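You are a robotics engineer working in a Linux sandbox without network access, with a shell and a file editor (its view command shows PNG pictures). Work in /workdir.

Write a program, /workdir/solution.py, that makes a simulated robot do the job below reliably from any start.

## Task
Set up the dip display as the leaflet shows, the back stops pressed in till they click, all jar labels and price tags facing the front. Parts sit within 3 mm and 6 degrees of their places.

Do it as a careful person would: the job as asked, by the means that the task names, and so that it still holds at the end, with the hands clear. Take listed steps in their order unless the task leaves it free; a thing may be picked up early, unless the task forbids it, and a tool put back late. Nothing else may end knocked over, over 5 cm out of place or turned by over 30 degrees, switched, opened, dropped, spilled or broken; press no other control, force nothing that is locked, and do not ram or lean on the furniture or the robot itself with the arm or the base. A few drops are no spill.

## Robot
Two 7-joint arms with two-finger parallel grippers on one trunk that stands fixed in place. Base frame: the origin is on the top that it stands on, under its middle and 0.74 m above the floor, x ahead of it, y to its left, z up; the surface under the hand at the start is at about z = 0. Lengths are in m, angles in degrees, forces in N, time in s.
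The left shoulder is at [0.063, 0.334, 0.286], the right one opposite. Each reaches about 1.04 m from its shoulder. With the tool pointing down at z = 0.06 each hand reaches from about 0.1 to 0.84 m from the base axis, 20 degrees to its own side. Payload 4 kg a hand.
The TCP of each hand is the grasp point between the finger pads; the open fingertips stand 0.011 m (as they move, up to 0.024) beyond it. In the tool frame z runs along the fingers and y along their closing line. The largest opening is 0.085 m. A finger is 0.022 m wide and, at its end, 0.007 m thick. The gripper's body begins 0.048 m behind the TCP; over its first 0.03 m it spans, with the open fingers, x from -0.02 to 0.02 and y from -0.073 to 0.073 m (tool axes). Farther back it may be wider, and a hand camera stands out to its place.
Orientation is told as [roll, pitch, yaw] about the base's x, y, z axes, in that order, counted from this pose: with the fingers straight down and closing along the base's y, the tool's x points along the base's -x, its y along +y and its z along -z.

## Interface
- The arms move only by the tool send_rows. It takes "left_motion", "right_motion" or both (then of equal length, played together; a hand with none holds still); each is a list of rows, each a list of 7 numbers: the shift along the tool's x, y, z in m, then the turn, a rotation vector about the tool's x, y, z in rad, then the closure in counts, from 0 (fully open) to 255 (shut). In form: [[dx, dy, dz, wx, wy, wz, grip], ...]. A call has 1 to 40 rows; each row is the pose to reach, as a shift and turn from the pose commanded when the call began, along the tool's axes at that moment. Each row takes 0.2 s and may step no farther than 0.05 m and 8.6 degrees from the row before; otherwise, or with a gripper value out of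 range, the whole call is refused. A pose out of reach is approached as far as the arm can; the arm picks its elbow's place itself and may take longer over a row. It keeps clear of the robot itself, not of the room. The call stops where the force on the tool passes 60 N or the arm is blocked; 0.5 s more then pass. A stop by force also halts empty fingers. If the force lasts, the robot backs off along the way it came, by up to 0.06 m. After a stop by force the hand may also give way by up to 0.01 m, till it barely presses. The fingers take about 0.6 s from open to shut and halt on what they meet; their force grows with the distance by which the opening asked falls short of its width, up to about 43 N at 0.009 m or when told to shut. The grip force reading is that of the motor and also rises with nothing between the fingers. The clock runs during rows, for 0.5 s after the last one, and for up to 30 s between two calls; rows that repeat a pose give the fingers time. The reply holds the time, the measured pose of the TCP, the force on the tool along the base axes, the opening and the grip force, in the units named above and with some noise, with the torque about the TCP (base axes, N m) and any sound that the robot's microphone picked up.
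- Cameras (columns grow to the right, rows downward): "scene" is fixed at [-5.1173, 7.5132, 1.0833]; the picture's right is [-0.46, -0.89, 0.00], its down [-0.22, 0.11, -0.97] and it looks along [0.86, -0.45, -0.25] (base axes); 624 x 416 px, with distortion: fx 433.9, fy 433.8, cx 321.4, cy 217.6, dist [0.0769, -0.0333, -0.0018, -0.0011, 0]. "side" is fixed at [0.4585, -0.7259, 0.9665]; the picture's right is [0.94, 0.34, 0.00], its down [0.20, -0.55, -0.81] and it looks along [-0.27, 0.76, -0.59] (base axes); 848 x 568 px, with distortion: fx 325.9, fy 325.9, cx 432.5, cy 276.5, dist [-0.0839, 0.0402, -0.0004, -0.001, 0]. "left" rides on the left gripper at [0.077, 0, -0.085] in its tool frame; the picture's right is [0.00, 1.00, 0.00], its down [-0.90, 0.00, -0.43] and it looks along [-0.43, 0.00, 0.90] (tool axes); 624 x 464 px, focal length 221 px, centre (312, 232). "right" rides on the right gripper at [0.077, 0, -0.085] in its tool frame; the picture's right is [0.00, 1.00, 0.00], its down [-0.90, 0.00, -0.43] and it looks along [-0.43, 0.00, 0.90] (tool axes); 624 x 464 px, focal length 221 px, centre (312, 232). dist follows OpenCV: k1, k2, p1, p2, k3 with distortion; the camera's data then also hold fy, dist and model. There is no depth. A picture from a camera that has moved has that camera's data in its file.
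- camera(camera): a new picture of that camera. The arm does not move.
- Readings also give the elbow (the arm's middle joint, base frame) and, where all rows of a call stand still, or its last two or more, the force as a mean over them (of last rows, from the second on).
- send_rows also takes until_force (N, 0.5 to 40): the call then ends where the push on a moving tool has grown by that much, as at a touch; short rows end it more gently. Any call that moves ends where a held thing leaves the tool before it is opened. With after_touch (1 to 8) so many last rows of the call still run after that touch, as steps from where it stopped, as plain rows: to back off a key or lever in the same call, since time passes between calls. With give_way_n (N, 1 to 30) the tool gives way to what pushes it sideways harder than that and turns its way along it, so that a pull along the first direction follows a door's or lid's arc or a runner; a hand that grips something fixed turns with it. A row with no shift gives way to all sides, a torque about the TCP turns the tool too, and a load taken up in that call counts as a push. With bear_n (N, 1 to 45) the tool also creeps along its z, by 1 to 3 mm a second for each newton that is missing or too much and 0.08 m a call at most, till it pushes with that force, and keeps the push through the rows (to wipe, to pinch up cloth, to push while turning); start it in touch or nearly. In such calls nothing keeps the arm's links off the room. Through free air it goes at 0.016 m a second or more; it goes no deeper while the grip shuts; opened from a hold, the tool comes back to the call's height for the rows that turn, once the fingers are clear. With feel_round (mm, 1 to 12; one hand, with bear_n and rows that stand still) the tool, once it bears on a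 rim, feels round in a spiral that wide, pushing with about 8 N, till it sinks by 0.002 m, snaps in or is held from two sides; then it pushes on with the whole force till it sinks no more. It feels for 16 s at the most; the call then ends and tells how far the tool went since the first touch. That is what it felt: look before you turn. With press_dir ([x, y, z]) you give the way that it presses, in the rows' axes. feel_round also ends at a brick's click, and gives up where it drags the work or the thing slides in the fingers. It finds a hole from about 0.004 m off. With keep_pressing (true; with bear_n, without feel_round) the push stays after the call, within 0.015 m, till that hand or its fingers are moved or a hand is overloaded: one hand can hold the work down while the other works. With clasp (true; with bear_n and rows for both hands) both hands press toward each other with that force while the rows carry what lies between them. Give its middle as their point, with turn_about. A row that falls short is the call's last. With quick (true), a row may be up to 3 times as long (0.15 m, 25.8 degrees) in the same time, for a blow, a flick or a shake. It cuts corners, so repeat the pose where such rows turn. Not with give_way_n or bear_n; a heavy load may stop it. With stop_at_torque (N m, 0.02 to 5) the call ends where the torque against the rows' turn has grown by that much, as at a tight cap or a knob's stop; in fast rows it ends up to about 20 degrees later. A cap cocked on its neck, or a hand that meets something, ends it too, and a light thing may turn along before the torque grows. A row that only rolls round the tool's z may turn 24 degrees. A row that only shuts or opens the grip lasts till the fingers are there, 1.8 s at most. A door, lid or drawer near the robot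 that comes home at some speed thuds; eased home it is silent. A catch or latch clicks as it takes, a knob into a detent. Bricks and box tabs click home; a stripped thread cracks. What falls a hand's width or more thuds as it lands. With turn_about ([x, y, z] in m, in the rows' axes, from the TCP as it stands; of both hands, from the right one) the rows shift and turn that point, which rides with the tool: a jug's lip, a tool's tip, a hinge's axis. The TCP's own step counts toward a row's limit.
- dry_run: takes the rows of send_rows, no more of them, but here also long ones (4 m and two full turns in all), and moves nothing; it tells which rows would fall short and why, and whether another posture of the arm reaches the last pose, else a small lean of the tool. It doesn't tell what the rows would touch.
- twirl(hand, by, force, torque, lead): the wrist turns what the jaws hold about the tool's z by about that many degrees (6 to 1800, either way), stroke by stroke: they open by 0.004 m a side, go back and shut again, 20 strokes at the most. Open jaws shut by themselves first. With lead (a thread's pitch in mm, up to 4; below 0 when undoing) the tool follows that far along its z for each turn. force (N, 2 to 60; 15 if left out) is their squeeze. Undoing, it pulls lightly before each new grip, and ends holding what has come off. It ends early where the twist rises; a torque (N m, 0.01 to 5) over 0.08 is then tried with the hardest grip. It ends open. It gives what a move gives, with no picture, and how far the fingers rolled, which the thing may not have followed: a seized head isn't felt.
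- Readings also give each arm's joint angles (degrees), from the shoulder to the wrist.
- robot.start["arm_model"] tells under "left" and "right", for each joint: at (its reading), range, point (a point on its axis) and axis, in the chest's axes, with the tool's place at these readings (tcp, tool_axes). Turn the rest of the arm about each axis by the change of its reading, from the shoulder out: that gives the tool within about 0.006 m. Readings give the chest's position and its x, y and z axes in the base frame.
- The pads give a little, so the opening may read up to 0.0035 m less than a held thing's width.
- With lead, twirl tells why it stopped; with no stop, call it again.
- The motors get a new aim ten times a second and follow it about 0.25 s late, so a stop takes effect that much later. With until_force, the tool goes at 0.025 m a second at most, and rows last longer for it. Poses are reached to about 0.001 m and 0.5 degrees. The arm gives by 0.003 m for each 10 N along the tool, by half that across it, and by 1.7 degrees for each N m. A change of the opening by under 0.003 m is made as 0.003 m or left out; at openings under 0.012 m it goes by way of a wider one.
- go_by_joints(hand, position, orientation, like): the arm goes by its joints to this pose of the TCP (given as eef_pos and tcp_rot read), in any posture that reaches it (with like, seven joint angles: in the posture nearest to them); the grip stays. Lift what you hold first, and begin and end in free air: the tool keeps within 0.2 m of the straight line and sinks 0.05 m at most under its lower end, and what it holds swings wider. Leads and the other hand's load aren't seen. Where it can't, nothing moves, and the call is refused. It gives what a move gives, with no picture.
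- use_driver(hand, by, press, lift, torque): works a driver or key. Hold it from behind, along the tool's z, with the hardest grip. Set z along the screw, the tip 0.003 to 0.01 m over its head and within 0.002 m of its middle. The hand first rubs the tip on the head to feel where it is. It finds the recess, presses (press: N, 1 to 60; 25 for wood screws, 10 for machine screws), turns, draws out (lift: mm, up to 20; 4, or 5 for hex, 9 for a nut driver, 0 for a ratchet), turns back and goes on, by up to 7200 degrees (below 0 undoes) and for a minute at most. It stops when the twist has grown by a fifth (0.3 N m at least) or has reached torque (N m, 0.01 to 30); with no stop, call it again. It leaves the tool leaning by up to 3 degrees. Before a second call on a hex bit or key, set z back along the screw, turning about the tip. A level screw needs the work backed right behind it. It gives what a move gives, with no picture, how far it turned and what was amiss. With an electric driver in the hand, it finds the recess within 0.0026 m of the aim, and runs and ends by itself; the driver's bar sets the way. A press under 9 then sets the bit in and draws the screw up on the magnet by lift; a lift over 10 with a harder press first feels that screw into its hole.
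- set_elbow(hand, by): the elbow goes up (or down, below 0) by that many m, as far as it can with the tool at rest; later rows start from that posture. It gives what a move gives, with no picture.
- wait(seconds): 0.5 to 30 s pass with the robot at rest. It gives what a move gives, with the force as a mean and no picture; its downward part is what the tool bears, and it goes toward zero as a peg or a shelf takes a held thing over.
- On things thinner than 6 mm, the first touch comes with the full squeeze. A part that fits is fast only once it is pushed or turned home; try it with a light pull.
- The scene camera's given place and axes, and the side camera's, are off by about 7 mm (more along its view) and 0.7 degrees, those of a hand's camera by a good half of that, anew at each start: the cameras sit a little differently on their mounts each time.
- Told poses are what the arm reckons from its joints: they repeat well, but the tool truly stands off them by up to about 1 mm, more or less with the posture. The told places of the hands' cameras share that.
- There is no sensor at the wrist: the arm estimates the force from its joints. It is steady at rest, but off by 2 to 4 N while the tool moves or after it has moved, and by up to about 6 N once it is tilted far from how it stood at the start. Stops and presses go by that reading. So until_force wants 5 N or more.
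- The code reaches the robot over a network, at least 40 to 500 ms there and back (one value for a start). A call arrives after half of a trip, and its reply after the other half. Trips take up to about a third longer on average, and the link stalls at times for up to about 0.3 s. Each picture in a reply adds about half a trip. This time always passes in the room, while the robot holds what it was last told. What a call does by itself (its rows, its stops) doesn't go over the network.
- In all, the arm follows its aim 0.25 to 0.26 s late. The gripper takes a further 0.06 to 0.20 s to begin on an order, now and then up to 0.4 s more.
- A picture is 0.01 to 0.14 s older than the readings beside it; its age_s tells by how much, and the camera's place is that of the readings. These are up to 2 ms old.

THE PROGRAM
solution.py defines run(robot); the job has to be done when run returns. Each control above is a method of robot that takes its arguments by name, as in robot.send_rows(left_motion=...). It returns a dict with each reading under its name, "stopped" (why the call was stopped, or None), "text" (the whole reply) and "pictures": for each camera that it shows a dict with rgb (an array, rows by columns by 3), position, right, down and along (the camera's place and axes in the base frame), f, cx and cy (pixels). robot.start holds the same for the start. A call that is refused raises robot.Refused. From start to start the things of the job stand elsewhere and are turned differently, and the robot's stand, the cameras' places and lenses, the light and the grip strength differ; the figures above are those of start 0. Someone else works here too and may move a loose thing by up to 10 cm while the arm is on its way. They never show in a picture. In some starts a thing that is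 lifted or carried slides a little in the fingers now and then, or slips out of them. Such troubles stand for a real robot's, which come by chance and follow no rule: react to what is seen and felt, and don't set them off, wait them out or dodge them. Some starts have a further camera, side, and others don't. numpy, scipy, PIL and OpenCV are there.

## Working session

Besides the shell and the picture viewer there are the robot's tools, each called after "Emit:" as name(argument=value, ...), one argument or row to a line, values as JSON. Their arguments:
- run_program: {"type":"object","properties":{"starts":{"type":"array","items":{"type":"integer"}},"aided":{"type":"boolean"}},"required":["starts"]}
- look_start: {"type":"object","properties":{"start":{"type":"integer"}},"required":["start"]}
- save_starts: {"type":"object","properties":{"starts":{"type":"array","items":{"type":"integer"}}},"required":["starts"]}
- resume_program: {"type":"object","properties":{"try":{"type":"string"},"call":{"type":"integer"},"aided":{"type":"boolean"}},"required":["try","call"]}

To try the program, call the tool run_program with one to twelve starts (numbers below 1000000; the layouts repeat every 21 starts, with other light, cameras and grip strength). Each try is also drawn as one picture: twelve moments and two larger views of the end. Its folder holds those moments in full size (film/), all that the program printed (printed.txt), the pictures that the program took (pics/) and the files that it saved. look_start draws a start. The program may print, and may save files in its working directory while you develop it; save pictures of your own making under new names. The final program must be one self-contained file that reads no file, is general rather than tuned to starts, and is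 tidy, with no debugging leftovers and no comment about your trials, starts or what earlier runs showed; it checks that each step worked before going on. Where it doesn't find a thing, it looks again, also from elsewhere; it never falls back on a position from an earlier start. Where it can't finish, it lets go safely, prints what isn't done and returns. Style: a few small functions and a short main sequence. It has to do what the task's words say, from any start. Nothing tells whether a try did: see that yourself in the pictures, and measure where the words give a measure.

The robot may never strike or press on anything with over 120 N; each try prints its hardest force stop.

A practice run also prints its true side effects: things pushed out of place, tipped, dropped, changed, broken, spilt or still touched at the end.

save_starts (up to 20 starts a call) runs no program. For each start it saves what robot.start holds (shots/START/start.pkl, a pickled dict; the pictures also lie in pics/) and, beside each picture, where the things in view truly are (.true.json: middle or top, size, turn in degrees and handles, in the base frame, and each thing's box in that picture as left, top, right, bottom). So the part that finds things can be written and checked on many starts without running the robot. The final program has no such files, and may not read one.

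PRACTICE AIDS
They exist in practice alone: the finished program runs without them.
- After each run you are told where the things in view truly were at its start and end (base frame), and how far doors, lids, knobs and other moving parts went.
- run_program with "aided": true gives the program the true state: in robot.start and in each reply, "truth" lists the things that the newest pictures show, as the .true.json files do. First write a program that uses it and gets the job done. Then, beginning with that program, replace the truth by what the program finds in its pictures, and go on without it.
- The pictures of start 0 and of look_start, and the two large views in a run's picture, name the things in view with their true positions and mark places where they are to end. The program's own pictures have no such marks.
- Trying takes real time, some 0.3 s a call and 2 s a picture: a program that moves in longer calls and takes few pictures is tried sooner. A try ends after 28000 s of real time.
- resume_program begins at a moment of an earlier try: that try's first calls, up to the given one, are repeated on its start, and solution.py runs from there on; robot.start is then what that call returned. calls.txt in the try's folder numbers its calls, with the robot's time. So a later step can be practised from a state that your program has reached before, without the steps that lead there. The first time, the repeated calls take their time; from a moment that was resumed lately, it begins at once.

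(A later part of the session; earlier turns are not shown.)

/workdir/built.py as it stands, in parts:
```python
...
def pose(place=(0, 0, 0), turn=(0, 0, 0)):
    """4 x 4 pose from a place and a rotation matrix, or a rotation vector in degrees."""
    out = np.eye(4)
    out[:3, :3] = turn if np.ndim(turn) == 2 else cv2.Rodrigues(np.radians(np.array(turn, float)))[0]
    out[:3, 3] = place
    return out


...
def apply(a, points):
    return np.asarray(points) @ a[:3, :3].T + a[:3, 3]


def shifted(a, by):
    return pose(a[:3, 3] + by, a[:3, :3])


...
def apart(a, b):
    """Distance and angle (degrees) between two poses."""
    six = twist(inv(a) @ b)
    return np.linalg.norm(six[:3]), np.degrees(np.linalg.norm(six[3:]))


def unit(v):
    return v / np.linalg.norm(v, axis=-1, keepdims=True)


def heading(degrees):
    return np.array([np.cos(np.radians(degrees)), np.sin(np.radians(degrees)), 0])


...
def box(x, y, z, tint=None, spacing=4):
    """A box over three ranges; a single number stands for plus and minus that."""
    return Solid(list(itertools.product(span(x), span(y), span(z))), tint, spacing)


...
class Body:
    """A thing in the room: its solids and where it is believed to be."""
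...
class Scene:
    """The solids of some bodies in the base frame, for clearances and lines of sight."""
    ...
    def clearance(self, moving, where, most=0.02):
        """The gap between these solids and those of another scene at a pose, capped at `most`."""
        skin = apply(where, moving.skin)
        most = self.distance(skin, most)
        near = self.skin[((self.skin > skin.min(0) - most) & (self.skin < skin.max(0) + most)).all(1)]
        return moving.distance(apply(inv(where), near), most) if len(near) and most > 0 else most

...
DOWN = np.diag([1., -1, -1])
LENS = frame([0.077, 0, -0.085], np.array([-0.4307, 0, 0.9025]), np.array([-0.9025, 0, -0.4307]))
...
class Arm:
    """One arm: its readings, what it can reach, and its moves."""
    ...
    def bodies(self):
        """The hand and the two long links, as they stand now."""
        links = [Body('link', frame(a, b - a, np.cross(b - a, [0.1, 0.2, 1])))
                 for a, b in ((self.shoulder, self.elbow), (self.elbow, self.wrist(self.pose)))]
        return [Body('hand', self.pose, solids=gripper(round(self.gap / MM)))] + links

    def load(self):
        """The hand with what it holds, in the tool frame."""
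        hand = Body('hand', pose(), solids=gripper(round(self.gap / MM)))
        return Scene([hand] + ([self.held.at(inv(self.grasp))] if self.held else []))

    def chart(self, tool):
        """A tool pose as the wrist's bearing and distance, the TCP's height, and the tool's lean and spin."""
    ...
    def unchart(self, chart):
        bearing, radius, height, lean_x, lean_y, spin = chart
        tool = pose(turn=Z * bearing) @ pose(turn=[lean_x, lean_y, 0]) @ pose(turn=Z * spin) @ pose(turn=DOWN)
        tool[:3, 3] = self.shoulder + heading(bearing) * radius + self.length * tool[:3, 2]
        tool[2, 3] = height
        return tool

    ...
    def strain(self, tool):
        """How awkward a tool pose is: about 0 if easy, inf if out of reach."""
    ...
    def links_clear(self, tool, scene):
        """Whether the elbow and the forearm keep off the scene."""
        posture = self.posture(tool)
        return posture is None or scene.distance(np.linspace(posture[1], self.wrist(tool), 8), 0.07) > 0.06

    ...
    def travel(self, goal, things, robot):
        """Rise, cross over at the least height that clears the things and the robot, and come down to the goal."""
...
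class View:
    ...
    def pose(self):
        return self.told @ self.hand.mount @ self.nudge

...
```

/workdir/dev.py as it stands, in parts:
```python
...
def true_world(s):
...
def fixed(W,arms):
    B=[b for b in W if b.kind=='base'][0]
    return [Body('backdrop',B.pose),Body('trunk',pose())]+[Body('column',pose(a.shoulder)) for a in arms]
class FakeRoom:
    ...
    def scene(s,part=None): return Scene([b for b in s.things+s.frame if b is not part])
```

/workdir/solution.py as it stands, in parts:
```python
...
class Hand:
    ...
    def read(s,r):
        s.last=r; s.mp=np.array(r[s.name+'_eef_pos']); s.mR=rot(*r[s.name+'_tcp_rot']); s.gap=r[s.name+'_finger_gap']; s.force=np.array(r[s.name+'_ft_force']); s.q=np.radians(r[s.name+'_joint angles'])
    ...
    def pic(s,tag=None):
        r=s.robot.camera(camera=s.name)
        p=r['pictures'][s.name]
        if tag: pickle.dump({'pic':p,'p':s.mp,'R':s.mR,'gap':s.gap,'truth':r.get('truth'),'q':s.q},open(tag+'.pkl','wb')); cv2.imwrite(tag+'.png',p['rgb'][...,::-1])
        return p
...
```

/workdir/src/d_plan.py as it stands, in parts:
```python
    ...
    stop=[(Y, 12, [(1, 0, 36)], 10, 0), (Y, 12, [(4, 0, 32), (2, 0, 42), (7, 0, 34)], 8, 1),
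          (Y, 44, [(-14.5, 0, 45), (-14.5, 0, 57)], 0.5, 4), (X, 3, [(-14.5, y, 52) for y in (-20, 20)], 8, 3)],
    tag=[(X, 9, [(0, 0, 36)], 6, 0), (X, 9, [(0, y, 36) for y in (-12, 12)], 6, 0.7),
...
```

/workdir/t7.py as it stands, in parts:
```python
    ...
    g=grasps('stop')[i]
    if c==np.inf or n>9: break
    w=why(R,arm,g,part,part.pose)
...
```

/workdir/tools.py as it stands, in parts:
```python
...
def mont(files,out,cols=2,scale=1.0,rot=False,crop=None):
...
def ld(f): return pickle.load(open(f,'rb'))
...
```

```bash
cd /workdir && sed -i 's/if c==np.inf or n>9: break/if c==np.inf or n>5: break\n    if g.width>0.005: continue/' t7.py && python t7.py
```

```text
7 3.5 w3 z [ 0.    0.17 -0.98] x [ 0.  -1.  -0.2] at [-14. -23.  68.] (['flag -2.0'], 'self 1.8') inf
7 3.9 w3 z [ 0.    0.34 -0.94] x [ 0.  -0.9 -0.3] at [-14.  14.  68.] (['flag -1.2'], 'self 1.1') inf
7 4.2 w3 z [ 0.    0.17 -0.98] x [ 0.  -1.  -0.2] at [-14.  17.  68.] (['flag 1.0'], 'self 2.0') inf
7 4.6 w3 z [ 0.  0. -1.] x [ 0. -1.  0.] at [-14. -20.  69.] (['flag -2.0'], 'self 3.0') inf
7 4.8 w3 z [ 0.  0. -1.] x [-0.  1.  0.] at [-14. -20.  69.] (['flag -2.0'], 'self 3.0') inf
7 4.8 w3 z [ 0.    0.17 -0.98] x [-0.   1.   0.2] at [-14. -23.  68.] (['flag -2.0'], 'self 1.8') inf
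1 3.0 w3 z [ 0.  0. -1.] x [ 0. -1.  0.] at [-14. -20.  69.] (['flag -2.0'], 'self 3.0') inf
1 3.2 w3 z [ 0.    0.17 -0.98] x [ 0.  -1.  -0.2] at [-14. -23.  68.] (['flag -2.0'], 'self 1.8') inf
1 3.2 w3 z [ 0.    0.17 -0.98] x [ 0.  -1.  -0.2] at [-14.  17.  68.] (['flag 1.0'], 'self 2.0') inf
1 3.6 w3 z [ 0.  0. -1.] x [ 0. -1.  0.] at [-14.  20.  69.] (['flag 0.3'], 'self 3.0') inf
1 3.6 w3 z [ 0.    0.34 -0.94] x [ 0.  -0.9 -0.3] at [-14.  14.  68.] (['flag -1.2'], 'self 1.1') inf
1 4.8 w3 z [ 0.   -0.17 -0.98] x [ 0.  -1.   0.2] at [-14. -17.  68.] ([], 'self 2.0') 0.0
14 3.1 w3 z [ 0.  0. -1.] x [ 0. -1.  0.] at [-14. -20.  69.] (['flag -2.0'], 'self 3.0') inf
14 3.2 w3 z [ 0.    0.17 -0.98] x [ 0.  -1.  -0.2] at [-14. -23.  68.] (['flag -2.0'], 'self 1.8') inf
14 3.2 w3 z [ 0.    0.17 -0.98] x [ 0.  -1.  -0.2] at [-14.  17.  68.] (['flag 1.0'], 'self 2.0') inf
14 3.6 w3 z [ 0.    0.34 -0.94] x [ 0.  -0.9 -0.3] at [-14.  14.  68.] (['flag -1.2'], 'self 1.1') inf
14 3.8 w3 z [ 0.  0. -1.] x [ 0. -1.  0.] at [-14.  20.  69.] (['flag 0.3'], 'self 3.0') inf
14 5.2 w3 z [ 0.   -0.17 -0.98] x [ 0.  -1.   0.2] at [-14. -17.  68.] ([], 'self 2.0') 0.0
(['rack 2.9'], 'self 5.0') (['base 2.9'], 'self 5.0')
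(['rack 2.9'], 'self 5.0') (['base 2.9'], 'self 5.0')
```

```bash
cd /workdir && python - <<'EOF'
s=open('src/d_plan.py').read()
s=s.replace("(X, 3, [(-14.5, y, 52) for y in (-20, 20)], 8, 3)]","(X, 3, [(-14.5, y, 52) for y in (-20, 20)], 8, 3),\n          (X, 3, [(-14.5, y, 57) for y in (-22, 22)], 5, 4)]")
s+='''

def viewpoints(arm, target, far, scene, leans=(0,)):
    """Tool poses from which the hand's camera sees a point from this far, the easiest first."""
    found = []
    for yaw, lean, toward in itertools.product(range(0, 360, 30), leans, range(0, 360, 90)):
        if lean or not toward:
            turn = pose(turn=heading(toward) * lean) @ pose(turn=Z * yaw) @ pose(turn=DOWN)
            tool = shifted(turn, target - apply(turn, LENS[:3, 3] + far * unit(np.array([-0.26, 0, 1]))))
            cost = arm.strain(tool)
            if cost < 1.2 and scene.clearance(arm.load(), tool) > 0.018 and arm.links_clear(tool, scene):
                found.append((cost + apart(arm.pose, tool)[1] / 180, tool))
    return [tool for _, tool in sorted(found, key=lambda f: f[0])]
'''
open('src/d_plan.py','w').write(s)
EOF
cat > mk.py <<'EOF'
# usage: mk.py tail.py  -> solution.py = sources + tail
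import sys,glob
src=''.join(open(f).read() for f in sorted(glob.glob('/workdir/src/[a-y]_*.py')))
open('/workdir/solution.py','w').write(src+''.join('\n\n'+open(f).read() for f in sys.argv[1:]))
EOF
cat > tail_survey.py <<'EOF'
def run(robot):
    import sys,pickle,time
    sys.path.insert(0,'/workdir'); import tools, os
    k=[k for k in range(20) if np.allclose(tools.ld(f'/workdir/shots/{k}/start.pkl')['left_eef_pos'],robot.start['left_eef_pos'],atol=0.002) and np.allclose(tools.ld(f'/workdir/shots/{k}/start.pkl')['right_eef_pos'],robot.start['right_eef_pos'],atol=0.002)][0]
    W=[Body(kind,p,c) for kind,p,c in tools.ld(f'/workdir/worlds.pkl')[k]]
    print('layout',k); t0=time.time()
    arms=[Arm(robot,n) for n in ('left','right')]; out=[]
    g=lambda kind:[b for b in W if b.kind==kind]
    frame_=[Body('trunk',pose())]+[Body('column',pose(a.shoulder)) for a in arms]
    def go(a,T,things):
        o=arms[1-arms.index(a)]; t=time.time()
        a.travel(T,things,Scene(frame_+o.bodies())); print(a.name,a.chart(a.pose).round(2),a.joints,np.round(apart(a.pose,T),4),'%.1fs'%(time.time()-t))
    def pic(a,tag):
        t=time.time(); r=robot.camera(camera=a.name); out.append(dict(tag=tag,arm=a.name,pic=r['pictures'][a.name],pose=a.pose,gap=a.gap)); print(tag,'%.1fs'%(time.time()-t))
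    blind=Scene([Body('backdrop',pose(X*0.24)),Body('x',pose(),solids=[box(900,900,(0,220),None,900)])])
    for a in arms: go(a,a.rest,blind)
    for a in arms:
        for b in (-35,15,65):
            go(a,a.unchart([b*np.sign(a.shoulder[1]),0.33,0.38,0,0,0]),blind); pic(a,'survey')
    things=Scene(W+[Body('backdrop',g('base')[0].pose)]); every=Scene(W+frame_+[Body('backdrop',g('base')[0].pose)])
    for a in arms:
        V=viewpoints(a,g('base')[0].pose[:3,3]+Z*0.02,0.2,every,(0,25)); ch=[V[0]]
        while len(ch)<5: ch.append(max(V,key=lambda v:min(apart(v,c)[1] for c in ch)))
        for T in sorted(ch,key=lambda T:a.chart(T)[5]): go(a,T,things); pic(a,'cal')
        if a.name=='left': tg=[('rack',g('rack')[0].pose[:3,3]+Z*0.03,0.25)]
        else: tg=[('board',g('board')[0].pose[:3,3]+Z*0.03,0.3),('jars',np.mean([b.pose[:3,3] for b in g('jar')],0)+Z*0.05,0.27)]
        for tag,p,far in tg:
            V=viewpoints(a,p,far,every,(0,25))
            if not V: print('no view',tag); continue
            for T in (V[0],max(V,key=lambda v:apart(v,V[0])[0])): go(a,T,things); pic(a,tag)
        go(a,a.rest,things)
    pickle.dump((k,out),open('views.pkl','wb')); print('total',time.time()-t0)
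EOF
python -c "
from dev import *
pickle.dump([[(b.kind,b.pose,b.colour) for b in true_world(k)] for k in range(20)],open('worlds.pkl','wb'))"; python mk.py tail_survey.py
```

```text
(no output)
```

Emit:
run_program(
  starts=[21,39],
  aided=true,
)

```text
start 21: the program crashed; ended at 0 s after 0 calls; force stops 0; side effects: none; picture: runs/008_start21/film.png
truly, at the start (base frame, m): lane divider middle [0.273, 0.416, 0.034], turned -84.0 degrees; lane divider middle [0.277, 0.38, 0.034], turned -84.0 degrees; lane divider middle [0.281, 0.344, 0.034], turned -84.0 degrees; lane divider middle [0.285, 0.309, 0.034], turned -84.0 degrees; front fence middle [0.269, 0.452, 0.023], turned 6.0 degrees; red price tag middle [0.149, -0.103, 0.026], turned -82.0 degrees; red bean curd jar middle [0.335, -0.195, 0.037], turned -130.0 degrees; red bean curd jar middle [0.423, -0.296, 0.037], turned -21.0 degrees; yellow price tag middle [0.159, -0.177, 0.026], turned -82.0 degrees; yellow sesame dip jar middle [0.334, -0.302, 0.037], turned -65.0 degrees; yellow sesame dip jar middle [0.433, -0.038, 0.037], turned -123.0 degrees; green price tag middle [0.17, -0.251, 0.026], turned -82.0 degrees; green chive dip jar middle [0.337, -0.103, 0.037], turned -31.0 degrees; green chive dip jar middle [0.431, -0.199, 0.037], turned -116.0 degrees; offer flag middle [0.241, -0.293, 0.083], turned 8.0 degrees; back stop middle [0.214, -0.094, 0.037], turned -82.0 degrees
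truly, at the end (base frame, m): lane divider middle [0.273, 0.416, 0.034], turned -84.0 degrees; lane divider middle [0.277, 0.38, 0.034], turned -84.0 degrees; lane divider middle [0.281, 0.344, 0.034], turned -84.0 degrees; lane divider middle [0.285, 0.309, 0.034], turned -84.0 degrees; front fence middle [0.269, 0.452, 0.023], turned 6.0 degrees; red price tag middle [0.149, -0.103, 0.026], turned -82.0 degrees; red bean curd jar middle [0.335, -0.195, 0.037], turned -130.0 degrees; red bean curd jar middle [0.423, -0.296, 0.037], turned -21.0 degrees; yellow price tag middle [0.159, -0.177, 0.026], turned -82.0 degrees; yellow sesame dip jar middle [0.334, -0.302, 0.037], turned -65.0 degrees; yellow sesame dip jar middle [0.433, -0.038, 0.037], turned -123.0 degrees; green price tag middle [0.17, -0.251, 0.026], turned -82.0 degrees; green chive dip jar middle [0.337, -0.103, 0.037], turned -31.0 degrees; green chive dip jar middle [0.431, -0.199, 0.037], turned -116.0 degrees; offer flag middle [0.241, -0.293, 0.083], turned 8.0 degrees; back stop middle [0.214, -0.094, 0.037], turned -82.0 degrees
Traceback (most recent call last):
  File "solution.py", line 656, in run
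    k=[k for k in range(20) if np.allclose(tools.ld(f'/workdir/shots/{k}/start.pkl')['left_eef_pos'],robot.start['left_eef_pos'],atol=0.002) and np.allclose(tools.ld(f'/workdir/shots/{k}/start.pkl')['right_eef_pos'],robot.start['right_eef_pos'],atol=0.002)][0]
      ~~~~~~~~~~~~~~~~~~~~~~~~~~~~~~~~~~~~~~~~~~~~~~~~~~~~~~~~~~~~~~~~~~~~~~~~~~~~~~~~~~~~~~~~~~~~~~~~~~~~~~~~~~~~~~~~~~~~~~~~~~~~~~~~~~~~~~~~~~~~~~~~~~~~~~~~~~~~~~~~~~~~~~~~~~~~~~~~~~~~~~~~~~~~~~~~~~~~~~~~~~~~~~~~~~~~~~~~~~~~~~~~~~~~~~~~~~~~~~~~~~~~~~~~~~~^^^
IndexError: list index out of range

start 39: the program crashed; ended at 0 s after 0 calls; force stops 0; side effects: none; picture: runs/008_start39/film.png
truly, at the start (base frame, m): lane divider middle [0.184, -0.004, 0.034], turned -90.0 degrees; lane divider middle [0.184, -0.04, 0.034], turned -90.0 degrees; lane divider middle [0.184, -0.076, 0.034], turned -90.0 degrees; red price tag middle [0.062, -0.476, 0.026], turned -90.0 degrees; red bean curd jar middle [0.285, -0.545, 0.037], turned -130.0 degrees; red bean curd jar middle [0.42, -0.661, 0.037], turned -32.0 degrees; yellow price tag middle [0.061, -0.551, 0.026], turned -90.0 degrees; yellow sesame dip jar middle [0.294, -0.658, 0.037], turned -66.0 degrees; yellow sesame dip jar middle [0.371, -0.442, 0.037], turned -91.0 degrees; green price tag middle [0.06, -0.626, 0.026], turned -90.0 degrees; green chive dip jar middle [0.29, -0.452, 0.037], turned -36.0 degrees; green chive dip jar middle [0.403, -0.56, 0.037], turned -142.0 degrees; offer flag middle [0.125, -0.678, 0.083], turned 0.0 degrees; back stop middle [0.127, -0.477, 0.037], turned -90.0 degrees; back stop middle [0.126, -0.552, 0.037], turned -90.0 degrees; back stop middle [0.125, -0.627, 0.037], turned -90.0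 degrees
truly, at the end (base frame, m): lane divider middle [0.184, -0.004, 0.034], turned -90.0 degrees; lane divider middle [0.184, -0.04, 0.034], turned -90.0 degrees; lane divider middle [0.184, -0.076, 0.034], turned -90.0 degrees; red price tag middle [0.062, -0.476, 0.026], turned -90.0 degrees; red bean curd jar middle [0.285, -0.545, 0.037], turned -130.0 degrees; red bean curd jar middle [0.42, -0.661, 0.037], turned -32.0 degrees; yellow price tag middle [0.061, -0.551, 0.026], turned -90.0 degrees; yellow sesame dip jar middle [0.294, -0.658, 0.037], turned -66.0 degrees; yellow sesame dip jar middle [0.371, -0.442, 0.037], turned -91.0 degrees; green price tag middle [0.06, -0.626, 0.026], turned -90.0 degrees; green chive dip jar middle [0.29, -0.452, 0.037], turned -36.0 degrees; green chive dip jar middle [0.403, -0.56, 0.037], turned -142.0 degrees; offer flag middle [0.125, -0.678, 0.083], turned 0.0 degrees; back stop middle [0.127, -0.477, 0.037], turned -90.0 degrees; back stop middle [0.126, -0.552, 0.037], turned -90.0 degrees; back stop middle [0.125, -0.627, 0.037], turned -90.0 degrees
Traceback (most recent call last):
  File "solution.py", line 656, in run
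    k=[k for k in range(20) if np.allclose(tools.ld(f'/workdir/shots/{k}/start.pkl')['left_eef_pos'],robot.start['left_eef_pos'],atol=0.002) and np.allclose(tools.ld(f'/workdir/shots/{k}/start.pkl')['right_eef_pos'],robot.start['right_eef_pos'],atol=0.002)][0]
      ~~~~~~~~~~~~~~~~~~~~~~~~~~~~~~~~~~~~~~~~~~~~~~~~~~~~~~~~~~~~~~~~~~~~~~~~~~~~~~~~~~~~~~~~~~~~~~~~~~~~~~~~~~~~~~~~~~~~~~~~~~~~~~~~~~~~~~~~~~~~~~~~~~~~~~~~~~~~~~~~~~~~~~~~~~~~~~~~~~~~~~~~~~~~~~~~~~~~~~~~~~~~~~~~~~~~~~~~~~~~~~~~~~~~~~~~~~~~~~~~~~~~~~~~~~~^^^
IndexError: list index out of range
```

```bash
cd /workdir && python - <<'EOF'
s=open('tail_survey.py').read()
a=s.index("    k=[k for k"); b=s.index("    W=[Body")
s=s[:a]+"""    sys.stdout=open('log.txt','w',buffering=1)
    WW=tools.ld('/workdir/worlds.pkl'); T=robot.start['truth']
    k=int(np.argmin([sum(min(np.linalg.norm(p[:2,3]-t['centre'][:2]) for _,p,_ in w) for t in T) for w in WW]))
"""+s[b:]
open('tail_survey.py','w').write(s)
EOF
python mk.py tail_survey.py
```

```text
(no output)
```

Emit:
run_program(
  starts=[21,39],
  aided=true,
)

```text
start 21: the program ran to its end; ended at 134 s after 84 calls; force stops 0; side effects: none; picture: runs/009_start21/film.png
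truly, at the start (base frame, m): lane divider middle [0.273, 0.416, 0.034], turned -84.0 degrees; lane divider middle [0.277, 0.38, 0.034], turned -84.0 degrees; lane divider middle [0.281, 0.344, 0.034], turned -84.0 degrees; lane divider middle [0.285, 0.309, 0.034], turned -84.0 degrees; front fence middle [0.269, 0.452, 0.023], turned 6.0 degrees; red price tag middle [0.149, -0.103, 0.026], turned -82.0 degrees; red bean curd jar middle [0.335, -0.195, 0.037], turned -130.0 degrees; red bean curd jar middle [0.423, -0.296, 0.037], turned -21.0 degrees; yellow price tag middle [0.159, -0.177, 0.026], turned -82.0 degrees; yellow sesame dip jar middle [0.334, -0.302, 0.037], turned -65.0 degrees; yellow sesame dip jar middle [0.433, -0.038, 0.037], turned -123.0 degrees; green price tag middle [0.17, -0.251, 0.026], turned -82.0 degrees; green chive dip jar middle [0.337, -0.103, 0.037], turned -31.0 degrees; green chive dip jar middle [0.431, -0.199, 0.037], turned -116.0 degrees; offer flag middle [0.241, -0.293, 0.083], turned 8.0 degrees; back stop middle [0.214, -0.094, 0.037], turned -82.0 degrees
truly, at the end (base frame, m): lane divider middle [0.273, 0.416, 0.034], turned -84.0 degrees; lane divider middle [0.277, 0.38, 0.034], turned -84.0 degrees; lane divider middle [0.281, 0.344, 0.034], turned -84.0 degrees; lane divider middle [0.285, 0.309, 0.034], turned -84.0 degrees; front fence middle [0.269, 0.452, 0.023], turned 6.0 degrees; red price tag middle [0.149, -0.103, 0.026], turned -82.0 degrees; red bean curd jar middle [0.423, -0.296, 0.037], turned -21.0 degrees; yellow price tag middle [0.159, -0.177, 0.026], turned -82.0 degrees; yellow sesame dip jar middle [0.334, -0.302, 0.037], turned -65.0 degrees; yellow sesame dip jar middle [0.433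, -0.038, 0.037], turned -123.0 degrees; green price tag middle [0.17, -0.251, 0.026], turned -82.0 degrees; green chive dip jar middle [0.431, -0.199, 0.037], turned -116.0 degrees; offer flag middle [0.241, -0.293, 0.083], turned 8.0 degrees; back stop middle [0.214, -0.094, 0.037], turned -82.0 degrees; back stop middle [0.224, -0.168, 0.037], turned -82.0 degrees; back stop middle [0.234, -0.242, 0.037], turned -82.0 degrees

start 39: the program ran to its end; ended at 149 s after 92 calls; force stops 0; side effects: none; picture: runs/009_start39/film.png
truly, at the start (base frame, m): lane divider middle [0.184, -0.004, 0.034], turned -90.0 degrees; lane divider middle [0.184, -0.04, 0.034], turned -90.0 degrees; lane divider middle [0.184, -0.076, 0.034], turned -90.0 degrees; red price tag middle [0.062, -0.476, 0.026], turned -90.0 degrees; red bean curd jar middle [0.285, -0.545, 0.037], turned -130.0 degrees; red bean curd jar middle [0.42, -0.661, 0.037], turned -32.0 degrees; yellow price tag middle [0.061, -0.551, 0.026], turned -90.0 degrees; yellow sesame dip jar middle [0.294, -0.658, 0.037], turned -66.0 degrees; yellow sesame dip jar middle [0.371, -0.442, 0.037], turned -91.0 degrees; green price tag middle [0.06, -0.626, 0.026], turned -90.0 degrees; green chive dip jar middle [0.29, -0.452, 0.037], turned -36.0 degrees; green chive dip jar middle [0.403, -0.56, 0.037], turned -142.0 degrees; offer flag middle [0.125, -0.678, 0.083], turned 0.0 degrees; back stop middle [0.127, -0.477, 0.037], turned -90.0 degrees; back stop middle [0.126, -0.552, 0.037], turned -90.0 degrees; back stop middle [0.125, -0.627, 0.037], turned -90.0 degrees
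truly, at the end (base frame, m): lane divider middle [0.184, 0.032, 0.034], turned -90.0 degrees; lane divider middle [0.184, -0.004, 0.034], turned -90.0 degrees; lane divider middle [0.184, -0.04, 0.034], turned -90.0 degrees; lane divider middle [0.184, -0.076, 0.034], turned -90.0 degrees; front fence middle [0.184, 0.068, 0.023], turned 0.0 degrees; red price tag middle [0.062, -0.476, 0.026], turned -90.0 degrees; red bean curd jar middle [0.285, -0.545, 0.037], turned -130.0 degrees; red bean curd jar middle [0.42, -0.661, 0.037], turned -32.0 degrees; yellow price tag middle [0.061, -0.551, 0.026], turned -90.0 degrees; yellow sesame dip jar middle [0.294, -0.658, 0.037], turned -66.0 degrees; yellow sesame dip jar middle [0.371, -0.442, 0.037], turned -91.0 degrees; green price tag middle [0.06, -0.626, 0.026], turned -90.0 degrees; green chive dip jar middle [0.29, -0.452, 0.037], turned -36.0 degrees; green chive dip jar middle [0.403, -0.56, 0.037], turned -142.0 degrees; offer flag middle [0.125, -0.678, 0.083], turned 0.0 degrees; back stop middle [0.127, -0.477, 0.037], turned -90.0 degrees
```

```bash
cd /workdir; cat runs/009_start39/log.txt | cut -c1-150
```

```text
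layout 18
left [69.9   0.36  0.34  0.1   0.1  -0.  ] [-66.8, 6.8, 3.8, 93.0, -0.4, 80.2, 0.8] [0.0001 0.1733] 8.3s
right [-69.92   0.36   0.34  -0.     0.1    0.12] [-78.7, 7.4, -9.9, 92.5, 1.3, 80.3, -1.1] [0.0008 0.2236] 2.9s
left [-35.06   0.33   0.38   0.2   -0.1    0.16] [-8.8, 4.8, -47.3, 89.9, 3.7, 86.8, -3.8] [0.001 0.245] 3.7s
survey 0.9s
left [14.84  0.33  0.38 -0.1   0.1   0.16] [-34.4, 3.1, -20.6, 90.1, 1.0, 87.1, -1.2] [0.0016 0.1414] 2.7s
survey 0.7s
left [65.49  0.33  0.38 -0.3  -0.1  -0.19] [-59.5, 2.0, 6.5, 91.1, -0.6, 86.8, 0.8] [0.0012 0.4357] 2.1s
survey 1.0s
right [35.22  0.33  0.38 -0.3  -0.1  -0.52] [-19.0, 6.8, -60.3, 89.7, 6.2, 87.0, -6.8] [0.0015 0.4361] 3.5s
survey 0.9s
right [-15.09   0.33   0.38   0.     0.3   -0.01] [-46.3, 4.1, -33.4, 89.8, 2.2, 87.1, -2.3] [0.0015 0.3162] 2.2s
survey 0.6s
right [-64.6    0.33   0.38  -0.1   -0.3   -0.2 ] [-70.6, 2.3, -6.0, 90.7, 0.3, 86.7, -0.2] [0.002 0.374] 2.5s
survey 0.9s
left [ -71.12    0.63    0.13    0.07   -0.08 -139.08] [71.1, 51.8, 0.2, 58.1, -0.1, 69.9, 139.3] [0.0006 0.2236] 10.7s
cal 0.6s
left [-70.9    0.59   0.13  -0.06   0.22 -49.1 ] [81.3, 47.6, 21.2, 69.7, -17.0, 65.9, 60.6] [0.002  0.2236] 2.7s
cal 0.9s
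left [-66.45   0.42   0.11  -9.93 -22.87   6.57] [76.8, 33.0, 14.9, 110.3, -53.1, 22.7, 41.2] [0.0012 0.132 ] 2.2s
cal 0.7s
left [-59.36   0.66   0.13 -21.48  12.75  29.07] [69.4, 60.0, 28.4, 50.0, -43.3, 92.3, -14.8] [0.0004 0.291 ] 1.9s
cal 0.8s
left [-74.69   0.62   0.13   0.21  -0.21 134.89] [95.9, 59.2, 54.7, 60.0, -45.3, 79.8, -110.2] [0.0005 0.3606] 2.8s
cal 0.7s
left [-70.9    0.36   0.19  -0.22  -0.06 130.9 ] [120.8, 27.7, 70.2, 113.5, -30.6, 60.3, -96.6] [0.0016 0.2236] 2.0s
rack 0.8s
left [ -44.87    0.47    0.17  -17.81   17.83 -135.03] [44.3, 32.5, -0.7, 95.7, -18.1, 71.1, 143.9] [0.0004 0.2236] 12.4s
rack 0.7s
left [69.79  0.36  0.34  0.2  -0.3   0.01] [-64.3, 6.6, 6.5, 93.5, -0.5, 79.7, 1.0] [0.0007 0.4121] 9.5s
right [ 16.78   0.36   0.13   7.35  23.68 -76.71] [-4.9, 28.8, -29.0, 119.3, 4.3, 58.0, -86.7] [0.0024 0.3018] 3.0s
cal 1.0s
right [ 59.01   0.3    0.12 -12.69  21.19 -59.33] [28.3, 26.9, -39.7, 130.2, 30.8, 57.4, -92.1] [0.0008 0.4357] 2.7s
cal 0.7s
right [11.31  0.35  0.13  4.89 24.94 19.  ] [-28.6, 37.9, -57.2, 121.1, 21.7, 62.8, -13.0] [0.0011 0.5149] 2.0s
cal 1.1s
right [  8.87   0.37   0.11   3.78  24.76 111.  ] [-36.9, 60.1, -80.0, 116.7, 41.8, 78.1, 54.2] [0.0008 0.1758] 2.7s
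cal 0.7s
right [ 53.19   0.34   0.11 -15.27  19.96 156.99] [4.8, 64.2, -87.0, 123.3, 55.6, 95.0, 87.1] [0.0004 0.3185] 2.7s
cal 1.1s
right [-80.58   0.24   0.24   0.02   0.22 -69.32] [-76.8, -4.7, 3.8, 125.5, 0.3, 59.5, -69.4] [0.0005 0.245 ] 11.8s
board 0.8s
right [-127.75    0.29    0.21   19.57   15.07  127.83] [-104.6, 7.9, 26.4, 123.9, -23.7, 67.9, 144.0] [0.001  0.3187] 4.6s
board 1.0s
right [-38.97   0.35   0.23   0.08   0.06  38.97] [-40.2, 11.4, -1.2, 109.5, 0.2, 59.1, 39.0] [0.002 0.1  ] 2.6s
jars 0.6s
right [ -24.06    0.54    0.21  -10.42   22.62 -155.7 ] [-4.1, 40.9, 36.8, 78.0, -8.0, 87.8, -140.3] [0.0006 0.3518] 5.1s
jars 0.6s
right [-70.47   0.36   0.34   0.3    0.     0.37] [-50.7, 6.6, 22.8, 93.9, -2.9, 80.0, 3.7] [0.0018 0.3162] 3.0s
total 130.47404670715332
```

```bash
cd /workdir && python - <<'EOF'
from dev import *
k,V=ld('runs/009_start39/views.pkl')
mont([v['pic']['rgb'][...,::-1] for v in V if v['tag'] in('survey','rack','board','jars')],'m1.png',4,0.75,rot=True)
EOF
grep -c go_by runs/009_start*/calls.txt
```

```text
runs/009_start21/calls.txt:2
runs/009_start39/calls.txt:5
```

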